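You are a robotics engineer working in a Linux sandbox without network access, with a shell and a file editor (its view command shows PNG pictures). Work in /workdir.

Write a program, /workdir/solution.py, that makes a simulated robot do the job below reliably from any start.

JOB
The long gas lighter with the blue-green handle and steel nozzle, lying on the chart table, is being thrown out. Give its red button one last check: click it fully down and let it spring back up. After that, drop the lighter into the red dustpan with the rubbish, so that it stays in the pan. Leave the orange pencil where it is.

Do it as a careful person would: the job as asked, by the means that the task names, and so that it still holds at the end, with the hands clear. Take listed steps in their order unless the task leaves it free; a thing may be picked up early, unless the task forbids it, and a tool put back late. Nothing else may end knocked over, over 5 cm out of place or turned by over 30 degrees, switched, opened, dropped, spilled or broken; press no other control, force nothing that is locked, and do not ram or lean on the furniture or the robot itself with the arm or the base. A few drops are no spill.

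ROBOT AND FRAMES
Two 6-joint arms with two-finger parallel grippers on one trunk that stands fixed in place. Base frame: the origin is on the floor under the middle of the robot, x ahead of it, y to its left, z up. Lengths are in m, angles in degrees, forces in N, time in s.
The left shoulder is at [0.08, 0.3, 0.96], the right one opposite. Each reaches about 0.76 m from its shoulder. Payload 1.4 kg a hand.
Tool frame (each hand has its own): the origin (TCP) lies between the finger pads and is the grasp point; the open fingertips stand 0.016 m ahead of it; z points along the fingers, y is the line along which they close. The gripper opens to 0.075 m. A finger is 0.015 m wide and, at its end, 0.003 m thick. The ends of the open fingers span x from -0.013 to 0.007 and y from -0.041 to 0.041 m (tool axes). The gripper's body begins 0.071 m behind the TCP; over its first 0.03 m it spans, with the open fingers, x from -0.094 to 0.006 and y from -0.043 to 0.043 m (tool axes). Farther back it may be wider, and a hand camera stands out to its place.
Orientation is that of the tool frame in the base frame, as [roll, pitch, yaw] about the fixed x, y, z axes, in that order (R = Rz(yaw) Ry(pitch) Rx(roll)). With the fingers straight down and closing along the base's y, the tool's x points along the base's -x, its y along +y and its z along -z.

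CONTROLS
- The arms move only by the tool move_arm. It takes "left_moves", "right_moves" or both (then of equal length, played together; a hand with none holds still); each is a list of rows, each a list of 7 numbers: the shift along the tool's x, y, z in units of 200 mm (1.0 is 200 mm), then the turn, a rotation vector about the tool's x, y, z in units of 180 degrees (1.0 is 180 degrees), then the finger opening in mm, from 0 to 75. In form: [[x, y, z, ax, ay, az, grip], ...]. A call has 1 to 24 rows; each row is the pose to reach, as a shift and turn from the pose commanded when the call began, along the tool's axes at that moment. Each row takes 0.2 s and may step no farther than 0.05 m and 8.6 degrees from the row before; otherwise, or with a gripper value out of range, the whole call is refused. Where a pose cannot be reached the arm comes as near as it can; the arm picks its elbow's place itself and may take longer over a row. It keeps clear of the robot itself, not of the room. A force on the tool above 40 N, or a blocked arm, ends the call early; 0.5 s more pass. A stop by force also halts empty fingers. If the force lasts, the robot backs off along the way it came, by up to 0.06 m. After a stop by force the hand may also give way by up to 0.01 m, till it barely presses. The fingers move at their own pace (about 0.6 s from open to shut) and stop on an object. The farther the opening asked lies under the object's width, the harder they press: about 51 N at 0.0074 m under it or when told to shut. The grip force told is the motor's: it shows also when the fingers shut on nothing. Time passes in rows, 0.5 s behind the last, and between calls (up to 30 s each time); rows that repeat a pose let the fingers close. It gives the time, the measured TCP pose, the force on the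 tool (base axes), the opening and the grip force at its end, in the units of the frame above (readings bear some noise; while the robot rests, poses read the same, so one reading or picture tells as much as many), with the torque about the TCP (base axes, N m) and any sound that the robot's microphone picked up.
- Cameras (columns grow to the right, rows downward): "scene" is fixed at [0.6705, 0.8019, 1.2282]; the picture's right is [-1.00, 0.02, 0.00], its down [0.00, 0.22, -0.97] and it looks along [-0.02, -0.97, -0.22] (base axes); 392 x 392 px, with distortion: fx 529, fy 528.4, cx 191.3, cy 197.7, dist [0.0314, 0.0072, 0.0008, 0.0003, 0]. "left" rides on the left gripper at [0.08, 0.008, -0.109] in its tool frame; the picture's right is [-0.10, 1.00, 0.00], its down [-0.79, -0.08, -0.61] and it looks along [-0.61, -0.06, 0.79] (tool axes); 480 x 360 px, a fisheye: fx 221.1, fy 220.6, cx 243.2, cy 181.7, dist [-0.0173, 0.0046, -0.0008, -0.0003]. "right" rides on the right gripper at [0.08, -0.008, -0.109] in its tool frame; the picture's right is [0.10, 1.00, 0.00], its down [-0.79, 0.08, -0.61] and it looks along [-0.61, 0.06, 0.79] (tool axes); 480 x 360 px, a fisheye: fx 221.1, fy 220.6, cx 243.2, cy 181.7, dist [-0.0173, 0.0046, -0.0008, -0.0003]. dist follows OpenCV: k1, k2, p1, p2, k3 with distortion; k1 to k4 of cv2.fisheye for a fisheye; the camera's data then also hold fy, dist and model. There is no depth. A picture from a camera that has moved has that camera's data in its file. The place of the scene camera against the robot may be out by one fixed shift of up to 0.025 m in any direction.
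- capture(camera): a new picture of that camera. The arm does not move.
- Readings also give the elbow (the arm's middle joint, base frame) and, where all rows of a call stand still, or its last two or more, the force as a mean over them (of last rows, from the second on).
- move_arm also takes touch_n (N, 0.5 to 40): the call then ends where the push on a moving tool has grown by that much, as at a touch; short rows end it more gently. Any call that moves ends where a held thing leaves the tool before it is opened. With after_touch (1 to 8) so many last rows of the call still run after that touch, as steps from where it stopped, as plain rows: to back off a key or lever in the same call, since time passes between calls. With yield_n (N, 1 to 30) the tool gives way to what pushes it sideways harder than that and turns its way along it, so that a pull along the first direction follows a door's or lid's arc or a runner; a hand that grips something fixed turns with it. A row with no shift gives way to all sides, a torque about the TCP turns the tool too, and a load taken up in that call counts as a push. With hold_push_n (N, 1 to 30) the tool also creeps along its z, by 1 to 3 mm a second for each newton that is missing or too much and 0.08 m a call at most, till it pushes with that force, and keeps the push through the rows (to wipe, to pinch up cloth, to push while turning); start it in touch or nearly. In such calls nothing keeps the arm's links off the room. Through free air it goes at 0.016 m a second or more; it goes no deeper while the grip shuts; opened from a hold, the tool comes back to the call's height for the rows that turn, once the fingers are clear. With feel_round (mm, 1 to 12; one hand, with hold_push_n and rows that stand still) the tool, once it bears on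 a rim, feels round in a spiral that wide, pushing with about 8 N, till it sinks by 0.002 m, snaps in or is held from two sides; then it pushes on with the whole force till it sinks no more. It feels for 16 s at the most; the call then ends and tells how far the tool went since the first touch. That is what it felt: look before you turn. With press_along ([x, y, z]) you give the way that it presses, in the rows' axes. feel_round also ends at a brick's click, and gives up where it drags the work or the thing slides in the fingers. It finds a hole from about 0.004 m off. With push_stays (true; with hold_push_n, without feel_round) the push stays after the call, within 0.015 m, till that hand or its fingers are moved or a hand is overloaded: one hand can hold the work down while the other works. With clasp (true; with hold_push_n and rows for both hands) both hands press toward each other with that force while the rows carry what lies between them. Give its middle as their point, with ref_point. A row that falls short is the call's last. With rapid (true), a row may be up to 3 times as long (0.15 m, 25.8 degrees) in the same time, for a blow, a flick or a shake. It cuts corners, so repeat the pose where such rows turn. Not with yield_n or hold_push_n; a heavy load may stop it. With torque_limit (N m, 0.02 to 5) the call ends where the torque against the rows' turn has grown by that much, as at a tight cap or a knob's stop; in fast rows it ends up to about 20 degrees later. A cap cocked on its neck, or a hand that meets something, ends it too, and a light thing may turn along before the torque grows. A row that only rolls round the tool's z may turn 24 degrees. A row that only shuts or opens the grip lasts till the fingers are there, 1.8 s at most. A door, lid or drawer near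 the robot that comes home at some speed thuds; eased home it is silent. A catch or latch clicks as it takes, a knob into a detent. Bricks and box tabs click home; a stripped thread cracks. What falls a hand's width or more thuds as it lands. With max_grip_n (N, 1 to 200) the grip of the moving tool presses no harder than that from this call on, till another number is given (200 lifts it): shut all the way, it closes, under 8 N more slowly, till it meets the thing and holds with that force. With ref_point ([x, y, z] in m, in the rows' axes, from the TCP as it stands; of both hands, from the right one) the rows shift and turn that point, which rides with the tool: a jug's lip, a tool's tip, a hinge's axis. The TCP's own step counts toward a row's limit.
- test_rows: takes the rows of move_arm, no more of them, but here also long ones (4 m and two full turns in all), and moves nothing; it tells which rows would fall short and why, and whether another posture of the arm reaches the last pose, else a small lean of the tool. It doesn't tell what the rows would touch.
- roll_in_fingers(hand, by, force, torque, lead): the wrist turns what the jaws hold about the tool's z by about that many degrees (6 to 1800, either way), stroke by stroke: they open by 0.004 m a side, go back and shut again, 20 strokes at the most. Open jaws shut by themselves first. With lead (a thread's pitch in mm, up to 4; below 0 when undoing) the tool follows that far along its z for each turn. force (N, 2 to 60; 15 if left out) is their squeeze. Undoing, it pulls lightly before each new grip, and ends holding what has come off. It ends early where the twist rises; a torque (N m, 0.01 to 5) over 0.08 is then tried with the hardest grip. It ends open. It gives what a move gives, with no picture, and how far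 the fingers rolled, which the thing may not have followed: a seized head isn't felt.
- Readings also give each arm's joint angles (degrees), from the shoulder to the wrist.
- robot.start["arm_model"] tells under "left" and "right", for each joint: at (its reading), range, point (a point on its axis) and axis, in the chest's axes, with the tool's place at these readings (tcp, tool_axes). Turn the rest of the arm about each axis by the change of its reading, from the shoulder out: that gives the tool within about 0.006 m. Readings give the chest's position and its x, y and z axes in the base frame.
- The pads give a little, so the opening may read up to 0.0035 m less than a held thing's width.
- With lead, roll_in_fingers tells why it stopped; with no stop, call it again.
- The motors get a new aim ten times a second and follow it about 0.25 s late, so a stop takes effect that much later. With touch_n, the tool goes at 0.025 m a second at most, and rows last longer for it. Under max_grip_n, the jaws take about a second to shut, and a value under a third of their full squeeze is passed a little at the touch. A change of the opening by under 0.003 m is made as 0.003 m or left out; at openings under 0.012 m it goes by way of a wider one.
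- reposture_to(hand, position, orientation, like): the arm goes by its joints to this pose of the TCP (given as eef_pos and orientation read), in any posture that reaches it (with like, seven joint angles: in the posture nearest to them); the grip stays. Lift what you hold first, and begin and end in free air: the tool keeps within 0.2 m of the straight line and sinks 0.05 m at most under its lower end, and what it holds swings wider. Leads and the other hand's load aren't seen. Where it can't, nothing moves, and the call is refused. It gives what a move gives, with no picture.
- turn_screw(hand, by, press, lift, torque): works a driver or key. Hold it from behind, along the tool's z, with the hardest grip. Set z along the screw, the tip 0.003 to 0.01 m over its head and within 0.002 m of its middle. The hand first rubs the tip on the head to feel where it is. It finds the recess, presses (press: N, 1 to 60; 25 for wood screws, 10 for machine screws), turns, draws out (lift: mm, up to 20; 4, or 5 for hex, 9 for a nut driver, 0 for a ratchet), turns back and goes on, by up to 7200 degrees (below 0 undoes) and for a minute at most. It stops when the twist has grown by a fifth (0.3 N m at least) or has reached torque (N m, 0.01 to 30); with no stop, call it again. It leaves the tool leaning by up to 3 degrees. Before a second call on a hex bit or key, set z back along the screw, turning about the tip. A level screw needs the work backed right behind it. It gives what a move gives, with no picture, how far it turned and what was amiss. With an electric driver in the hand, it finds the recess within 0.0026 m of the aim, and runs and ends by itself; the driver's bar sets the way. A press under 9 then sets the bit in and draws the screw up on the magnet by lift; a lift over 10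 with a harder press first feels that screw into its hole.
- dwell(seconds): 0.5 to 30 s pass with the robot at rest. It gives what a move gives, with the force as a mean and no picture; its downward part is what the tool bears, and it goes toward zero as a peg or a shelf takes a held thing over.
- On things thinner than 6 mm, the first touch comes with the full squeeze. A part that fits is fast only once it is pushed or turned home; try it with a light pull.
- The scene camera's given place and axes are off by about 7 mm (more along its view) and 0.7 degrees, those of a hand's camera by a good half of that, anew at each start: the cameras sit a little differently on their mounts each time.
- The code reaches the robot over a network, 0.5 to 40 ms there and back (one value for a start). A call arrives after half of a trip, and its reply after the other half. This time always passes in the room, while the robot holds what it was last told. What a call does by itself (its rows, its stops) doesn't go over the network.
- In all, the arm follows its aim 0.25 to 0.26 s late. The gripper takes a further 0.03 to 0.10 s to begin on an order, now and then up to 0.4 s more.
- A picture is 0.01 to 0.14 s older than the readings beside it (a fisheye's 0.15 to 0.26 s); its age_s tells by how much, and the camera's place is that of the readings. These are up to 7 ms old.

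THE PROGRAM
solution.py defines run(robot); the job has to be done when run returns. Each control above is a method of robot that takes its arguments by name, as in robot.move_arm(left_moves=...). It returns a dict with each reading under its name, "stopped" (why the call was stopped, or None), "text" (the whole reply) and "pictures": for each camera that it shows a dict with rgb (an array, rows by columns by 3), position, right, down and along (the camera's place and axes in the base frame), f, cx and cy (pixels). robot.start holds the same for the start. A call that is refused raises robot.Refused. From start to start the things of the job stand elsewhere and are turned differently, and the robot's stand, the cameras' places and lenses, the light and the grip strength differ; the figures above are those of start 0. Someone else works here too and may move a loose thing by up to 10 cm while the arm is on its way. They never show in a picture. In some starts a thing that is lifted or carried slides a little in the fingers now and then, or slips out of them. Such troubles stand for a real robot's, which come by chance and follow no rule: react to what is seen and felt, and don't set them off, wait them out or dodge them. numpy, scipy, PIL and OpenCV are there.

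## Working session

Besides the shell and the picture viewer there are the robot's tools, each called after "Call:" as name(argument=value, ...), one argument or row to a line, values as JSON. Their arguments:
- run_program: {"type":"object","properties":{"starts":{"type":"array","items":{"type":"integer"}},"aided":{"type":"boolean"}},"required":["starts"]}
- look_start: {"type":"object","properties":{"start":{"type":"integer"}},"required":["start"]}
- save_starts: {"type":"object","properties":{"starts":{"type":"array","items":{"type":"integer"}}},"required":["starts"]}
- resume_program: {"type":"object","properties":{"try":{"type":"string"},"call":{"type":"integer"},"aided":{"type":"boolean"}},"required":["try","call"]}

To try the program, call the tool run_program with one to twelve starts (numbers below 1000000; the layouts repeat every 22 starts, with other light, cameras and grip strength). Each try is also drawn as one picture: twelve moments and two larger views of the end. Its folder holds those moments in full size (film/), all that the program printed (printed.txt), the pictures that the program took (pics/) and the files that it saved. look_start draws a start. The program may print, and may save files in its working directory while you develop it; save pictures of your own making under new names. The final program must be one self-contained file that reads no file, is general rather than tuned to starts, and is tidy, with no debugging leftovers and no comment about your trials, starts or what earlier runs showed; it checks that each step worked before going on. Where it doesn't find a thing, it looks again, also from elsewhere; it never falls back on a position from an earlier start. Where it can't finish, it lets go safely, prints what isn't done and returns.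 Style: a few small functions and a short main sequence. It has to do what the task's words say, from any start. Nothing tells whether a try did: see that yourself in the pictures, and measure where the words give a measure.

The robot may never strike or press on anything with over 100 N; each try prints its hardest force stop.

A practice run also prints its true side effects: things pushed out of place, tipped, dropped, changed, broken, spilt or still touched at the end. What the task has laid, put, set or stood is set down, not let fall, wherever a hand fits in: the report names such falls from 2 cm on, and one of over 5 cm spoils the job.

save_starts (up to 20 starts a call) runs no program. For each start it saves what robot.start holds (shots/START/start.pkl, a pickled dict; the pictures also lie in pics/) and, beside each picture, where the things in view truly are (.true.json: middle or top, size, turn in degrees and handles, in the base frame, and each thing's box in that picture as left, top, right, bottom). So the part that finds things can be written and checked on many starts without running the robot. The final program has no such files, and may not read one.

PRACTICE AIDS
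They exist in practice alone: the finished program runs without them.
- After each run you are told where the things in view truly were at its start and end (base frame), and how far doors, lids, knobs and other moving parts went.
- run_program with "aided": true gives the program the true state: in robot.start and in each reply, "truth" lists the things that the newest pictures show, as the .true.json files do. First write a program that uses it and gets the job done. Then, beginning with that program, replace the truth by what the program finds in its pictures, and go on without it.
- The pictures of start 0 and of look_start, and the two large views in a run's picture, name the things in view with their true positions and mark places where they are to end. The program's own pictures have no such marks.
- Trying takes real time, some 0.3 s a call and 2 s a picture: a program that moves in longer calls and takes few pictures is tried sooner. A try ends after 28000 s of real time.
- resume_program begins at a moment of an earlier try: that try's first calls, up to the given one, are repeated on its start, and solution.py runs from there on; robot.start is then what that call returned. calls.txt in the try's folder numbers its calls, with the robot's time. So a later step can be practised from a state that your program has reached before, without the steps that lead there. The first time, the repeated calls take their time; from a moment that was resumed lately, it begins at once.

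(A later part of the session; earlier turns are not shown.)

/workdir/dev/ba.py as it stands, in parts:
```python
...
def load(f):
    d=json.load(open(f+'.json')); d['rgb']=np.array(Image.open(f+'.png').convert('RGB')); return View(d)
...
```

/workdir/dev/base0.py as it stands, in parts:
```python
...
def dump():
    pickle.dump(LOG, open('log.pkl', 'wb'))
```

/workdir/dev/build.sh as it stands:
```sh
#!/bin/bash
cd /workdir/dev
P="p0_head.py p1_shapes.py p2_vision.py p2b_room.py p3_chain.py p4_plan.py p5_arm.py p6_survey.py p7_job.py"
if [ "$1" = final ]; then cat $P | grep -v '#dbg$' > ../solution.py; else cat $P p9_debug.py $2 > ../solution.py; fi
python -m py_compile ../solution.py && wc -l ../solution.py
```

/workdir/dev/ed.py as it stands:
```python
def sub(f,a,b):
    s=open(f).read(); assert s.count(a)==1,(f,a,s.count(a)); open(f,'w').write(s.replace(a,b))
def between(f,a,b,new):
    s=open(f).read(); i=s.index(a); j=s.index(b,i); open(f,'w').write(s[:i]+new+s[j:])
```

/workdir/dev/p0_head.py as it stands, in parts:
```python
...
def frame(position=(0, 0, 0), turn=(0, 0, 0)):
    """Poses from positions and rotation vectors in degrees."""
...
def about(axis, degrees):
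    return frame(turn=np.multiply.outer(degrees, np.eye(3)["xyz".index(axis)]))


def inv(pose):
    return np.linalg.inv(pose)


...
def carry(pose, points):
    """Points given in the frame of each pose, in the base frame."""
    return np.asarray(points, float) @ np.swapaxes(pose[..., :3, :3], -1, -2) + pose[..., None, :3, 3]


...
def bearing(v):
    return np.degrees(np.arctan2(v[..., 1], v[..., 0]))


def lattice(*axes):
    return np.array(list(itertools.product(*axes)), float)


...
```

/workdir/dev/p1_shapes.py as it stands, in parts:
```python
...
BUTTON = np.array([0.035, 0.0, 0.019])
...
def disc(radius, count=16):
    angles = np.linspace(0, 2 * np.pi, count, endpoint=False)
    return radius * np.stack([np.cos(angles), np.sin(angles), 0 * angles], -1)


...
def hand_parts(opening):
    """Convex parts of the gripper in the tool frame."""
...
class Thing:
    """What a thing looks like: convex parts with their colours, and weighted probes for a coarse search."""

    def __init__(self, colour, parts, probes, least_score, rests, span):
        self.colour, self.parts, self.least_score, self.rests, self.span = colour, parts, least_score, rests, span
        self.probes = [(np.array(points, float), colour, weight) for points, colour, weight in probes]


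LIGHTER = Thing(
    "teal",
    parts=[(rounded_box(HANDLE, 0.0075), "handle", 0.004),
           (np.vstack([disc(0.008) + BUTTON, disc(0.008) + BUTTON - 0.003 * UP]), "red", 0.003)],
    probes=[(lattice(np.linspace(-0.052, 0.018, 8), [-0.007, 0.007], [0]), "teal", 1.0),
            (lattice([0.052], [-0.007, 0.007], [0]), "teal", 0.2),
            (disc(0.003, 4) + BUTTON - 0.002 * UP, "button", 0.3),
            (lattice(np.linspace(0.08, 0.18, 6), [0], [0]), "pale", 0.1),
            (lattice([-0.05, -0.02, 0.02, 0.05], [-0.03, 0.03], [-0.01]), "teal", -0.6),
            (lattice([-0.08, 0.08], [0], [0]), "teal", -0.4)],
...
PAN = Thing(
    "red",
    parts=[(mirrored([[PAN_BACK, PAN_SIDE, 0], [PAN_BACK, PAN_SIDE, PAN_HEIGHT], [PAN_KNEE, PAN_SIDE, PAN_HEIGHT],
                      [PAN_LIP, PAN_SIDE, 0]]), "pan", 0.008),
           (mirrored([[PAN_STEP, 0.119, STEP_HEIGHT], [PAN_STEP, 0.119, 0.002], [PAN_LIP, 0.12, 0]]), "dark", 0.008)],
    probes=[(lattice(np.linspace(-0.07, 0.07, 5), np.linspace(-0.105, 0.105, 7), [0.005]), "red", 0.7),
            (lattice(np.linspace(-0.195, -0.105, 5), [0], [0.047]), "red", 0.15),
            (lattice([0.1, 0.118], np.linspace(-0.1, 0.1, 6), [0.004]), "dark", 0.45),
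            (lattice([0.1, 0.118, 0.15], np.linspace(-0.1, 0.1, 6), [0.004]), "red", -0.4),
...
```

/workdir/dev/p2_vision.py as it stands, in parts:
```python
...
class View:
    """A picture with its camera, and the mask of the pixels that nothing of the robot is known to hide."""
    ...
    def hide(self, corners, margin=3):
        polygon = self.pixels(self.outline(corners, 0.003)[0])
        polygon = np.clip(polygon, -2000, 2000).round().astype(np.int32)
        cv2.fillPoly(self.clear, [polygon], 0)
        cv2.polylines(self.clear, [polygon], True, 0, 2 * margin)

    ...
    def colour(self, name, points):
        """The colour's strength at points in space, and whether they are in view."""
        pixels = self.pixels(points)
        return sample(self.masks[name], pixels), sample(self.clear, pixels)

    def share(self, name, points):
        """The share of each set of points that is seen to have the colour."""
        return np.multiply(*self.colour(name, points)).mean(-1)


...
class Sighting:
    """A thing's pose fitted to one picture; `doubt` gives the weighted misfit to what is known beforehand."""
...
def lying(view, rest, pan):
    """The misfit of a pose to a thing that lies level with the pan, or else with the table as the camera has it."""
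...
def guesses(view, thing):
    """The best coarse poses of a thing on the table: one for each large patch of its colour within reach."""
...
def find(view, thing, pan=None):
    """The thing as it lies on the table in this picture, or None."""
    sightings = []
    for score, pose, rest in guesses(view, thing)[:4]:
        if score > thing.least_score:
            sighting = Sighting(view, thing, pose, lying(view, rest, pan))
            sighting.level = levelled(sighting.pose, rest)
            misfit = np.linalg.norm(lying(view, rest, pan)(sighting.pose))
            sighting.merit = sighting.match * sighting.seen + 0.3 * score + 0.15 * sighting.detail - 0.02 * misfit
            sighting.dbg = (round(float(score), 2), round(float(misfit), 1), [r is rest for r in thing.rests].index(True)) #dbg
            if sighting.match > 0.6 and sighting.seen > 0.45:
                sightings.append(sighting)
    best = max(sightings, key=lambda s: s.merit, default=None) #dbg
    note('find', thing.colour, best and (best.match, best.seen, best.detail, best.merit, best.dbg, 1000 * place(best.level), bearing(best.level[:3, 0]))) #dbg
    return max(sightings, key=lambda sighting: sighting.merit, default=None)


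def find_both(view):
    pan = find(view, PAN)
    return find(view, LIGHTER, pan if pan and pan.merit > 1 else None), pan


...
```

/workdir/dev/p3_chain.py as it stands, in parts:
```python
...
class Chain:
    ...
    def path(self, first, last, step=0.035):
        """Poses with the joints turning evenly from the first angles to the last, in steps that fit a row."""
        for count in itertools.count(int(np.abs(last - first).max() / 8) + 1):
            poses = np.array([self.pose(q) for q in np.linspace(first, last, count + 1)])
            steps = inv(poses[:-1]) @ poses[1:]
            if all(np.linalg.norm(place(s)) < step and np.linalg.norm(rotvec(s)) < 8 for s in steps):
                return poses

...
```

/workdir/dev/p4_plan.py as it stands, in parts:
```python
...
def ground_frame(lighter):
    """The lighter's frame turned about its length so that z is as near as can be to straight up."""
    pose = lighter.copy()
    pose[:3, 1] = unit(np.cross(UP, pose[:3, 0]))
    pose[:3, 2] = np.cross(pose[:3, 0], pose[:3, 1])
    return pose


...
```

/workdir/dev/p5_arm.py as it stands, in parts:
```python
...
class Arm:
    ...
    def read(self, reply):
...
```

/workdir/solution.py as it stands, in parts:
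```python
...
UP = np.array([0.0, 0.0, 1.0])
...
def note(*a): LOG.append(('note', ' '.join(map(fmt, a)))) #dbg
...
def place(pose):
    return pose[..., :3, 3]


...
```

```bash
cd /workdir/dev; cat t39.py; cat util.py; cat slips.py; grep -n "find teal\|TROUBLE\|held" ../runs/021_start159/notes.txt | cut -c1-170
```

```text
exec(open('load.py').read())
import pickle,glob,multiprocessing as mp
def cands(view,tp):
    out=[]
    for score,pose,rest in guesses(view,PAN)[:4]:
        if score>0.3:
            s=Sighting(view,PAN,pose,lying(view,rest,None)); mis=np.linalg.norm(lying(view,rest,None)(s.pose))
            merit=s.match*s.seen+0.3*score+0.15*s.detail-0.02*mis
            d=inv(tp)@levelled(s.pose,rest)
            out.append((score,s.match,s.seen,s.detail,merit,np.linalg.norm(place(d)),abs(bearing(d[:3,0]))))
    return out
def one(path):
    L=pickle.load(open(path,'rb')); out=[]; mounts={}
    s=int(path.split('start')[1].split('/')[0]); T=dict(truth(s)); tp=true_pan(T['dustpan'])
    for e in L:
        if e[0]=='view': mounts[e[1]]=inv(e[4])@e[3]
    for i,e in enumerate(L):
        if e[0]=='view' and e[4][2,3]>0.94 and e[5]>0.04:
            view=View(e[2]); view.pose=e[4]@mounts[e[1]]
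            for part in hand_parts(e[5]): view.hide(carry(e[4],part))
            out.append((path.split('/')[-2],i,'look' if e[5]>0.07 else 'close',cands(view,tp)))
    return out
def scene(s):
    return [(s,0,'scene',cands(View(start(s)['pictures']['scene']),true_pan(truth(s)['dustpan'])))]
if __name__=='__main__':
    with mp.Pool(2) as P:
        R=sum(P.map(one,sorted(glob.glob('/workdir/runs/009*/log.pkl')+glob.glob('/workdir/runs/01[0138]*/log.pkl'))),[])
        R+=sum(P.map(scene,[int(p.split('/')[-1]) for p in glob.glob('/workdir/shots/*') if p.split('/')[-1].isdigit()]),[])
    pickle.dump(R,open('/tmp/pan.pkl','wb')); print(len(R))
    for kind in ('look','close','scene'):
      for th in (0.6,0.55,0.5,0.45,0.4,0.3):
        good=bad=0; bads=[]
        for r in R:
            if r[2]!=kind: continue
            c=[x for x in r[3] if x[0]>th and x[1]>0.6 and x[2]>0.45]
            if c:
                b=max(c,key=lambda x:x[4])
                if b[5]<0.07 and b[6]<12: good+=1
                else: bad+=1; bads.append((r[0],r[1],np.round(b,2)))
        print(kind,th,'of',sum(r[2]==kind for r in R),'good',good,'bad',bad)
        if th in(0.6,0.45): 
            for b in bads: print('    ',*b)
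import json,pickle,glob,cv2,sys,os
from PIL import Image, ImageDraw
import numpy as np
np.set_printoptions(precision=4,suppress=True,linewidth=170)
def pic(f):
    f=f.replace('.png','')
    d=json.load(open(f+'.json')); d['rgb']=np.array(Image.open(f+'.png').convert('RGB')); return d
def start(s): return pickle.load(open(f'/workdir/shots/{s}/start.pkl','rb'))
def truth(s):
    T={}
    for k in (s%22,s%22+22):
      for c in ['scene','left','right']:
        f=f'/workdir/shots/{k}/pics/000_{c}.true.json'
        if os.path.exists(f):
          for t in json.load(open(f))['things']: T.setdefault(t['name'],t)
    return T
def grid(ims,cols,out):
    ims=[Image.fromarray(i) if isinstance(i,np.ndarray) else i for i in ims]
    w=max(i.width for i in ims);h=max(i.height for i in ims)
    W=Image.new('RGB',(cols*w,((len(ims)+cols-1)//cols)*h))
    for i,im in enumerate(ims): W.paste(im,((i%cols)*w,(i//cols)*h))
    W.save(out)
exec(open('load.py').read())
import pickle,re
for d in sorted(sum([glob.glob(f'../runs/{a}*') for a in sys.argv[1:]],[])):
    if not os.path.exists(d+'/log.pkl'): continue
    L=pickle.load(open(d+'/log.pkl','rb')); R=[e for e in L if e[0]=='read']; t0=None
    for k,(a,b) in enumerate(zip(R,R[1:])):
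        h=b[1]; wa,wb=a[2][h+'_gripper_width'],b[2][h+'_gripper_width']
        if wa>0.04 and 0.005<wb<0.036: t0=b[2]['time']
        if 0.005<wa<0.036 and wb<0.005:
            g=lambda e:[(t['centre'],t['yaw'],t['tilt']) for t in e[2].get('truth',[]) if t['name'].startswith('long')]
            after=next((g(e) for e in R[k+2:] if g(e)),None)
            P=toolpose(b[2],h)
            print(d[8:].ljust(13),h,f"t+{a[2]['time']-t0:.1f}..{b[2]['time']-t0:.1f}",'z',a[2][h+'_eef_pos'][2],b[2][h+'_eef_pos'][2],'toolz',P[:3,2].round(2),g(a),'->',after)
2:find teal (0.97 0.99 1.00 1.48 (1.25 0.20 0) [379.2 653.  892. ] -121.67)
6:find teal (0.99 1.00 1.00 1.52 (1.27 0.30 0) [386.6 655.6 892. ] -123.81)
10:find teal (0.77 1.00 0.00 0.97 (0.72 0.50 1) [373.3 677.6 894. ] -121.87)
14:find teal (0.99 1.00 1.00 1.52 (1.30 0.30 0) [386.2 655.  892. ] -123.63)
20:find teal (0.72 1.00 0.00 0.94 (0.76 0.60 2) [376.1 684.7 894. ] -122.61)
25:find teal (0.99 1.00 1.00 1.51 (1.27 0.60 0) [384.5 657.  892. ] -123.42)
31:find teal (0.79 1.00 0.00 1.01 (0.77 0.50 1) [372.3 691.1 894. ] -122.10)
36:find teal (0.97 0.99 1.00 1.51 (1.34 0.30 0) [386.8 654.  892. ] -123.50)
42:find teal (0.72 1.00 0.05 0.95 (0.75 0.40 0) [365.5 645.5 892. ] -120.87)
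46:find teal (0.96 1.00 1.00 1.48 (1.24 0.30 0) [365.8 653.8 892. ] -123.46)
51:find teal (0.97 1.00 1.00 1.55 (1.48 0.50 0) [379.4 655.4 892. ] -123.51)
57:TROUBLE the lighter has moved
60:find teal (0.99 0.98 1.00 1.51 (1.36 0.70 0) [324.4 621.9 892. ] -122.38)
66:find teal (0.98 1.00 1.00 1.59 (1.53 0.20 0) [316.7 622.9 892. ] -122.24)
81:find teal (0.98 1.00 1.00 1.50 (1.28 0.90 0) [316.  623.8 892. ] -122.14)
92:held 0.96 0.53 0.68 [ 0.6 -0.  -0.2] [0.7 0.4 0.2]
96:held 0.96 0.52 0.68 [-0.2  0.4 -0.2] [ 0.5 -0.1  0.1]
104:find teal None
109:find teal (0.77 1.00 0.00 1.09 (1.12 0.70 1) [220.  574.4 894. ] 143.56)
114:find teal (0.95 0.79 1.00 1.30 (1.37 0.50 0) [235.1 556.7 892. ] 137.62)
120:find teal (0.88 1.00 0.74 1.42 (1.47 0.60 0) [229.4 556.  892. ] 138.23)
137:held 0.69 0.53 0.95 [ 2.3 -0.5 -1.3] [-0.3 -0.2  0.6]
141:STOPPED stopped in row 2 (left hand): the held thing left the tool; the commanded pose is now the measured one
142:TROUBLE the left arm was stopped (stopped in row 2 (left hand): the held thing left the tool; the commanded pose is now the measured one)
145:find teal None
150:find teal (0.80 1.00 0.00 1.16 (1.21 0.40 1) [236.8 514.2 894. ] 116.60)
155:find teal (0.89 0.56 0.00 0.77 (0.94 0.10 0) [249.4 544.9 892. ] -65.32)
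161:find teal (0.80 1.00 0.00 1.15 (1.18 0.40 1) [238.4 524.8 894. ] 116.48)
166:find teal None
171:find teal None
174:find teal (0.73 1.00 0.00 1.04 (1.15 1.80 2) [240.9 533.9 894. ] 112.60)
179:find teal (0.80 1.00 0.00 1.12 (1.10 0.80 0) [247.1 537.1 892. ] 115.53)
183:find teal (0.80 1.00 0.00 1.03 (0.90 2.00 0) [247.5 536.4 892. ] -63.92)
187:find teal (0.79 0.95 0.00 1.05 (1.10 1.40 0) [244.3 538.6 892. ] -64.53)
201:held 0.69 0.72 0.00 [ 0.3  0.2 -0.6] [-0.3  1.4  0.3]
205:held 0.71 0.74 0.00 [ 2.7  0.6 -3. ] [1.2 6.1 0.5]
209:STOPPED stopped in row 4 (left hand): the held thing left the tool; the commanded pose is now the measured one
210:TROUBLE the left arm was stopped (stopped in row 4 (left hand): the held thing left the tool; the commanded pose is now the measured one)
213:find teal (0.77 1.00 0.00 1.12 (1.21 0.90 1) [687.6 530.6 894. ] -72.53)
216:TROUBLE no hand can bring the lighter to the pan
219:find teal (0.79 1.00 0.00 1.14 (1.21 0.30 2) [691.4 528.  894. ] -73.09)
222:TROUBLE no hand can bring the lighter to the pan
225:find teal (0.75 1.00 0.00 1.11 (1.21 0.30 1) [691.4 528.9 894. ] -73.23)
228:TROUBLE no hand can bring the lighter to the pan
231:find teal (0.75 1.00 0.00 1.11 (1.21 0.20 1) [691.8 528.9 894. ] -73.08)
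234:TROUBLE no hand can bring the lighter to the pan
237:find teal (0.76 1.00 0.00 1.12 (1.21 0.40 1) [690.1 528.9 894. ] -73.32)
240:TROUBLE no hand can bring the lighter to the pan
243:find teal (0.77 1.00 0.00 1.13 (1.21 0.50 1) [690.8 529.  894. ] -73.46)
246:TROUBLE no hand can bring the lighter to the pan
```

```bash
cd /workdir/dev; cat > t44.py <<'E'
exec(open('load.py').read())
import pickle,glob,multiprocessing as mp
LIGHTER.rests.append(frame([0,0,0.0163])@about('y',-4.5)@about('x',180))
NOZ=lattice(np.linspace(0.08,0.185,12),[0],[0])
def nozzle(view,pose):
    g=ground_frame(pose)
    side=[view.colour('pale',carry(g,NOZ+[0,y,0])) for y in(-0.004,0,0.004,-0.018,0.018)]
    on=np.max([s*c for s,c in side[:3]],0); off=np.mean([s for s,c in side[3:]],0)
    return (side[1][0]*side[1][1]).mean(), on.mean(), np.maximum(on-off,0).mean(), side[1][1].mean()
def cands(view,t):
    out=[]; pan=find(view,PAN); pan=pan if pan and pan.merit>1 else None
    for rank,(score,pose,rest) in enumerate(guesses(view,LIGHTER)[:8]):
        if score>0.6:
            s=Sighting(view,LIGHTER,pose,lying(view,rest,pan)); mis=np.linalg.norm(lying(view,rest,pan)(s.pose))
            err=(bearing(s.pose[:3,0])-t['yaw']+180)%360-180
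            out.append((rank,[r is rest for r in LIGHTER.rests].index(True),score,s.match,s.seen,s.detail,mis,*nozzle(view,s.pose),abs(err),np.linalg.norm(carry(s.pose,[[0.0675,0,0]])[0,:2]-t['centre'][:2])))
    return out
def one(path):
    L=pickle.load(open(path,'rb')); out=[]; mounts={}; t=None; w={}
    for e in L:
        if e[0]=='view': mounts[e[1]]=inv(e[4])@e[3]
    for i,e in enumerate(L):
        if e[0]=='read':
            w={h:e[2][h+'_gripper_width'] for h in('left','right')}
        if e[0]=='view' and not any(0.005<x<0.036 for x in w.values()) and e[4][2,3]>0.95:
            t=next((x for f in L[i:] if f[0]=='read' for x in f[2].get('truth',[]) if x['name'].startswith('long')),None)
            if t is None: continue
            view=View(e[2]); view.pose=e[4]@mounts[e[1]]
            for part in hand_parts(e[5]): view.hide(carry(e[4],part))
            out.append((path.split('/')[-2],i,t['tilt'],t['centre'][2],cands(view,t)))
    return out
if __name__=='__main__':
    with mp.Pool(2) as P:
        R=sum(P.map(one,sorted(glob.glob('/workdir/runs/01[389]*/log.pkl')+glob.glob('/workdir/runs/02*/log.pkl')),1),[])
    pickle.dump(R,open('/tmp/dir.pkl','wb')); print(len(R))
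E
time python t44.py
```

```text
351
real	1m29.379s
user	2m51.771s
sys	0m0.793s
```

```bash
cd /workdir/dev; cat > t45.py <<'E'
import pickle,numpy as np
np.set_printoptions(precision=2,suppress=True,linewidth=170)
R=pickle.load(open('/tmp/dir.pkl','rb'))
def ev(name,w,col,rests,n,show=False):
    good=bad=none=hi=hibad=0
    for r in R:
        c=[x for x in r[4] if x[1] in rests][:n]; c=[x for x in c if x[3]>0.6 and x[4]>0.45]
        if not c: none+=1; continue
        m=lambda x:x[3]*x[4]+.3*x[2]+.15*x[5]-.02*x[6]
        b=max(c,key=lambda x:m(x)+w*x[col])
        ok=b[11]<15
        good+=ok; bad+=not ok; hi+=m(b)>1; hibad+=(m(b)>1 and not ok)
        if show and not ok:
            print(r[:4]); [print('   ',np.array(x),round(m(x),2)) for x in c]
    print(name,w,col,rests,n,'good',good,'bad',bad,'none',none,'hi',hi,'hibad',hibad)
ev('now',0,7,(0,1,2),4,True)
for col in(7,8,9):
    for w in(.1,.2,.3,.5): ev('x',w,col,(0,1,2),4)
for n in(4,6): 
    for w in (0,.2,.3): ev('4',w,9,(0,1,2,3),n)
a=[x for r in R for x in r[4] if x[3]>.6 and x[4]>.45]
for col in(7,8,9):
    print(col,'right',np.percentile([x[col] for x in a if x[11]<15],[1,5,25,50,75]),'wrong',np.percentile([x[col] for x in a if x[11]>165],[25,50,75,95,99]))
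E
python t45.py
```

```text
('018_start118', 375, 0, 0.896)
    [ 1.    0.    0.8   0.81  0.48  0.    0.53  0.    0.    0.    1.   18.94  0.08] 0.62
    [  3.     0.     0.74   0.69   0.72   0.42   0.73   0.     0.     0.     1.   162.21   0.21] 0.77
    [ 4.    1.    0.74  0.8   0.47  0.    0.73  0.    0.    0.    1.   18.11  0.09] 0.58
('021_start159', 382, 175, 0.902)
    [  1.     0.     0.94   0.89   0.56   0.     0.14   0.     0.     0.     0.   178.68   0.12] 0.77
    [  3.     1.     0.9    0.79   0.48   0.     0.62   0.     0.     0.     0.   179.01   0.13] 0.64
    [  4.     2.     0.88   0.64   0.59   0.     0.62   0.     0.     0.     0.   179.01   0.13] 0.63
    [5.   0.   0.88 0.71 0.69 0.   0.12 0.82 1.   0.83 1.   1.34 0.02] 0.75
('021_start159', 443, 175, 0.902)
    [1.   1.   0.99 0.71 1.   0.   1.51 0.99 1.   0.52 1.   0.03 0.  ] 0.98
    [  2.     2.     0.97   0.71   1.     0.     1.51   0.     0.     0.     0.17 179.97   0.14] 0.97
    [  4.     0.     0.9    0.8    1.     0.     2.01   0.     0.     0.     0.19 179.92   0.13] 1.03
    [5.   0.   0.9  0.8  1.   0.   2.   0.93 1.   0.48 1.   0.06 0.01] 1.03
('021_start159', 455, 175, 0.902)
    [  1.     0.     1.1    0.79   0.95   0.     1.39   0.     0.     0.     0.08 179.47   0.12] 1.05
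    [3.   0.   1.08 0.79 0.95 0.   1.4  0.98 1.   0.76 1.   0.54 0.01] 1.05
    [4.   1.   1.06 0.72 0.94 0.   2.56 1.   1.   0.75 1.   0.87 0.01] 0.94
    [  5.     2.     1.03   0.72   0.94   0.     2.56   0.     0.     0.     0.08 179.13   0.13] 0.93
('021_start159', 532, 169, 0.921)
    [ 0.    1.    1.21  0.77  1.    0.    0.86  1.    1.    0.91  1.   17.47  0.05] 1.12
    [ 1.    2.    1.21  0.77  1.    0.    0.88  1.    1.    0.9   1.   17.56  0.05] 1.12
    [  2.     1.     1.14   0.77   1.     0.     0.86   0.14   0.17   0.08   1.   162.51   0.14] 1.1
    [  3.     2.     1.14   0.77   1.     0.     0.84   0.15   0.17   0.08   1.   162.46   0.14] 1.1
('021_start159', 542, 169, 0.921)
    [ 0.    1.    1.21  0.76  1.    0.    0.35  1.    1.    0.98  1.   17.    0.05] 1.12
    [ 1.    2.    1.21  0.79  1.    0.    0.32  1.    1.    0.98  1.   16.91  0.05] 1.14
    [  2.     1.     1.12   0.76   1.     0.     0.34   0.11   0.15   0.07   1.   163.     0.14] 1.09
    [  3.     2.     1.12   0.76   1.     0.     0.34   0.11   0.15   0.07   1.   163.     0.14] 1.09
('021_start159', 550, 169, 0.921)
    [ 0.    1.    1.21  0.75  1.    0.    0.27  1.    1.    1.    1.   16.77  0.05] 1.11
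    [ 1.    2.    1.2   0.75  1.    0.    0.28  1.    1.    0.99  1.   16.81  0.05] 1.11
    [  2.     1.     1.12   0.74   1.     0.     0.25   0.09   0.14   0.05   1.   163.19   0.14] 1.07
    [  3.     2.     1.12   0.75   1.     0.     0.26   0.09   0.14   0.05   1.   163.22   0.14] 1.08
('021_start159', 558, 169, 0.921)
    [ 0.    1.    1.21  0.75  1.    0.    0.22  1.    1.    1.    1.   16.91  0.05] 1.11
    [ 1.    2.    1.21  0.75  1.    0.    0.22  1.    1.    0.99  1.   17.01  0.05] 1.11
    [  2.     1.     1.13   0.75   1.     0.     0.21   0.11   0.14   0.06   1.   163.09   0.14] 1.09
    [  3.     2.     1.12   0.75   1.     0.     0.22   0.11   0.14   0.06   1.   163.08   0.14] 1.09
('021_start159', 568, 169, 0.921)
    [ 0.    1.    1.21  0.76  1.    0.    0.37  1.    1.    0.99  1.   16.68  0.05] 1.12
    [ 1.    2.    1.2   0.76  1.    0.    0.38  1.    1.    1.    1.   16.72  0.05] 1.12
    [  2.     2.     1.12   0.76   1.     0.     0.37   0.09   0.12   0.04   1.   163.32   0.14] 1.09
    [  3.     1.     1.12   0.76   1.     0.     0.36   0.09   0.12   0.04   1.   163.34   0.14] 1.09
('021_start162', 343, 172, 0.908)
    [  0.     0.     1.02   0.96   0.47   0.     0.34   0.     0.     0.     0.83 178.81   0.14] 0.75
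    [2.   0.   0.94 0.68 0.67 0.   0.34 0.66 0.66 0.66 1.   1.2  0.01] 0.73
    [  5.     2.     0.83   0.64   0.56   0.     1.3    0.     0.     0.     1.   179.05   0.13] 0.58
now 0 7 (0, 1, 2) 4 good 315 bad 10 none 26 hi 315 hibad 7
x 0.1 7 (0, 1, 2) 4 good 319 bad 6 none 26 hi 315 hibad 5
x 0.2 7 (0, 1, 2) 4 good 317 bad 8 none 26 hi 314 hibad 5
x 0.3 7 (0, 1, 2) 4 good 317 bad 8 none 26 hi 314 hibad 5
x 0.5 7 (0, 1, 2) 4 good 317 bad 8 none 26 hi 314 hibad 5
x 0.1 8 (0, 1, 2) 4 good 318 bad 7 none 26 hi 315 hibad 5
x 0.2 8 (0, 1, 2) 4 good 317 bad 8 none 26 hi 314 hibad 5
x 0.3 8 (0, 1, 2) 4 good 317 bad 8 none 26 hi 314 hibad 5
x 0.5 8 (0, 1, 2) 4 good 317 bad 8 none 26 hi 314 hibad 5
x 0.1 9 (0, 1, 2) 4 good 319 bad 6 none 26 hi 315 hibad 5
x 0.2 9 (0, 1, 2) 4 good 319 bad 6 none 26 hi 315 hibad 5
x 0.3 9 (0, 1, 2) 4 good 318 bad 7 none 26 hi 314 hibad 5
x 0.5 9 (0, 1, 2) 4 good 317 bad 8 none 26 hi 314 hibad 5
4 0 9 (0, 1, 2, 3) 4 good 318 bad 8 none 25 hi 317 hibad 6
4 0.2 9 (0, 1, 2, 3) 4 good 319 bad 7 none 25 hi 317 hibad 6
4 0.3 9 (0, 1, 2, 3) 4 good 318 bad 8 none 25 hi 316 hibad 6
4 0 9 (0, 1, 2, 3) 6 good 319 bad 8 none 24 hi 318 hibad 6
4 0.2 9 (0, 1, 2, 3) 6 good 320 bad 7 none 24 hi 318 hibad 6
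4 0.3 9 (0, 1, 2, 3) 6 good 319 bad 8 none 24 hi 317 hibad 6
7 right [0.   0.   0.07 0.44 0.99] wrong [0.   0.   0.   0.08 0.71]
8 right [0.   0.   0.08 0.5  1.  ] wrong [0.   0.   0.   0.13 0.75]
9 right [0.   0.   0.08 0.41 0.95] wrong [0.   0.   0.   0.06 0.14]
```

```bash
cd /workdir/dev; python - <<'E'
from ed import *
sub('p1_shapes.py','''    """What a thing looks like: convex parts with their colours, and weighted probes for a coarse search."""
''','''    """What a thing looks like: convex parts with their colours, and weighted probes, the first on what sticks out."""
''')
sub('p1_shapes.py','''    probes=[(lattice(np.linspace(-0.052, 0.018, 8), [-0.007, 0.007], [0]), "teal", 1.0),
''','''    probes=[(lattice(np.linspace(0.08, 0.18, 6), [0], [0]), "pale", 0.1),
            (lattice(np.linspace(-0.052, 0.018, 8), [-0.007, 0.007], [0]), "teal", 1.0),
''')
sub('p1_shapes.py','''            (disc(0.003, 4) + BUTTON - 0.002 * UP, "button", 0.3),
            (lattice(np.linspace(0.08, 0.18, 6), [0], [0]), "pale", 0.1),
''','''            (disc(0.003, 4) + BUTTON - 0.002 * UP, "button", 0.3),
''')
sub('p1_shapes.py','''    probes=[(lattice(np.linspace(-0.07, 0.07, 5), np.linspace(-0.105, 0.105, 7), [0.005]), "red", 0.7),
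            (lattice(np.linspace(-0.195, -0.105, 5), [0], [0.047]), "red", 0.15),
''','''    probes=[(lattice(np.linspace(-0.195, -0.105, 5), [0], [0.047]), "red", 0.15),
            (lattice(np.linspace(-0.07, 0.07, 5), np.linspace(-0.105, 0.105, 7), [0.005]), "red", 0.7),
''')
between('p2_vision.py','    best = max(sightings, key=lambda s: s.merit, default=None) #dbg','def find_both','''    points, colour, _ = thing.probes[0]
    best = max(sightings, key=lambda s: s.merit + 0.12 * view.share(colour, carry(s.pose, points)), default=None) #dbg
    note('find', thing.colour, best and (best.match, best.seen, best.detail, best.merit, best.dbg, 1000 * place(best.level), bearing(best.level[:3, 0]))) #dbg
    return max(sightings, key=lambda s: s.merit + 0.12 * view.share(colour, carry(s.pose, points)), default=None)


''')
E
./build.sh final; awk 'length>120' ../solution.py; grep -n "dbg\|note(\|LOG\|fmt(" ../solution.py
python - <<'E'
import ast,re
s=open('/workdir/solution.py').read(); t=ast.parse(s)
names=[n.name for n in ast.walk(t) if isinstance(n,(ast.FunctionDef,ast.ClassDef))]+[n.id for n in ast.walk(t) if isinstance(n,ast.Name) and isinstance(n.ctx,ast.Store)]+[n.attr for n in ast.walk(t) if isinstance(n,ast.Attribute) and isinstance(n.ctx,ast.Store)]
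print([n for n in set(names) if len(re.findall(r'\b'+n+r'\b',s))<2])
E
sed -n 1,22p ../solution.py
```

```text
1238 ../solution.py
['run']
"""Click the gas lighter's button once, then put the lighter into the dustpan.

Things are found by fitting their outlines to camera pictures. Poses are 4 x 4 matrices in the base frame.
"""
import contextlib
import functools
import itertools

import cv2
import numpy as np
from scipy.optimize import least_squares
from scipy.spatial.transform import Rotation

TABLE = 0.88
UP = np.array([0.0, 0.0, 1.0])


class Trouble(Exception):
    """A step could not be done."""


# ---------------------------------------------------------------- geometry
```

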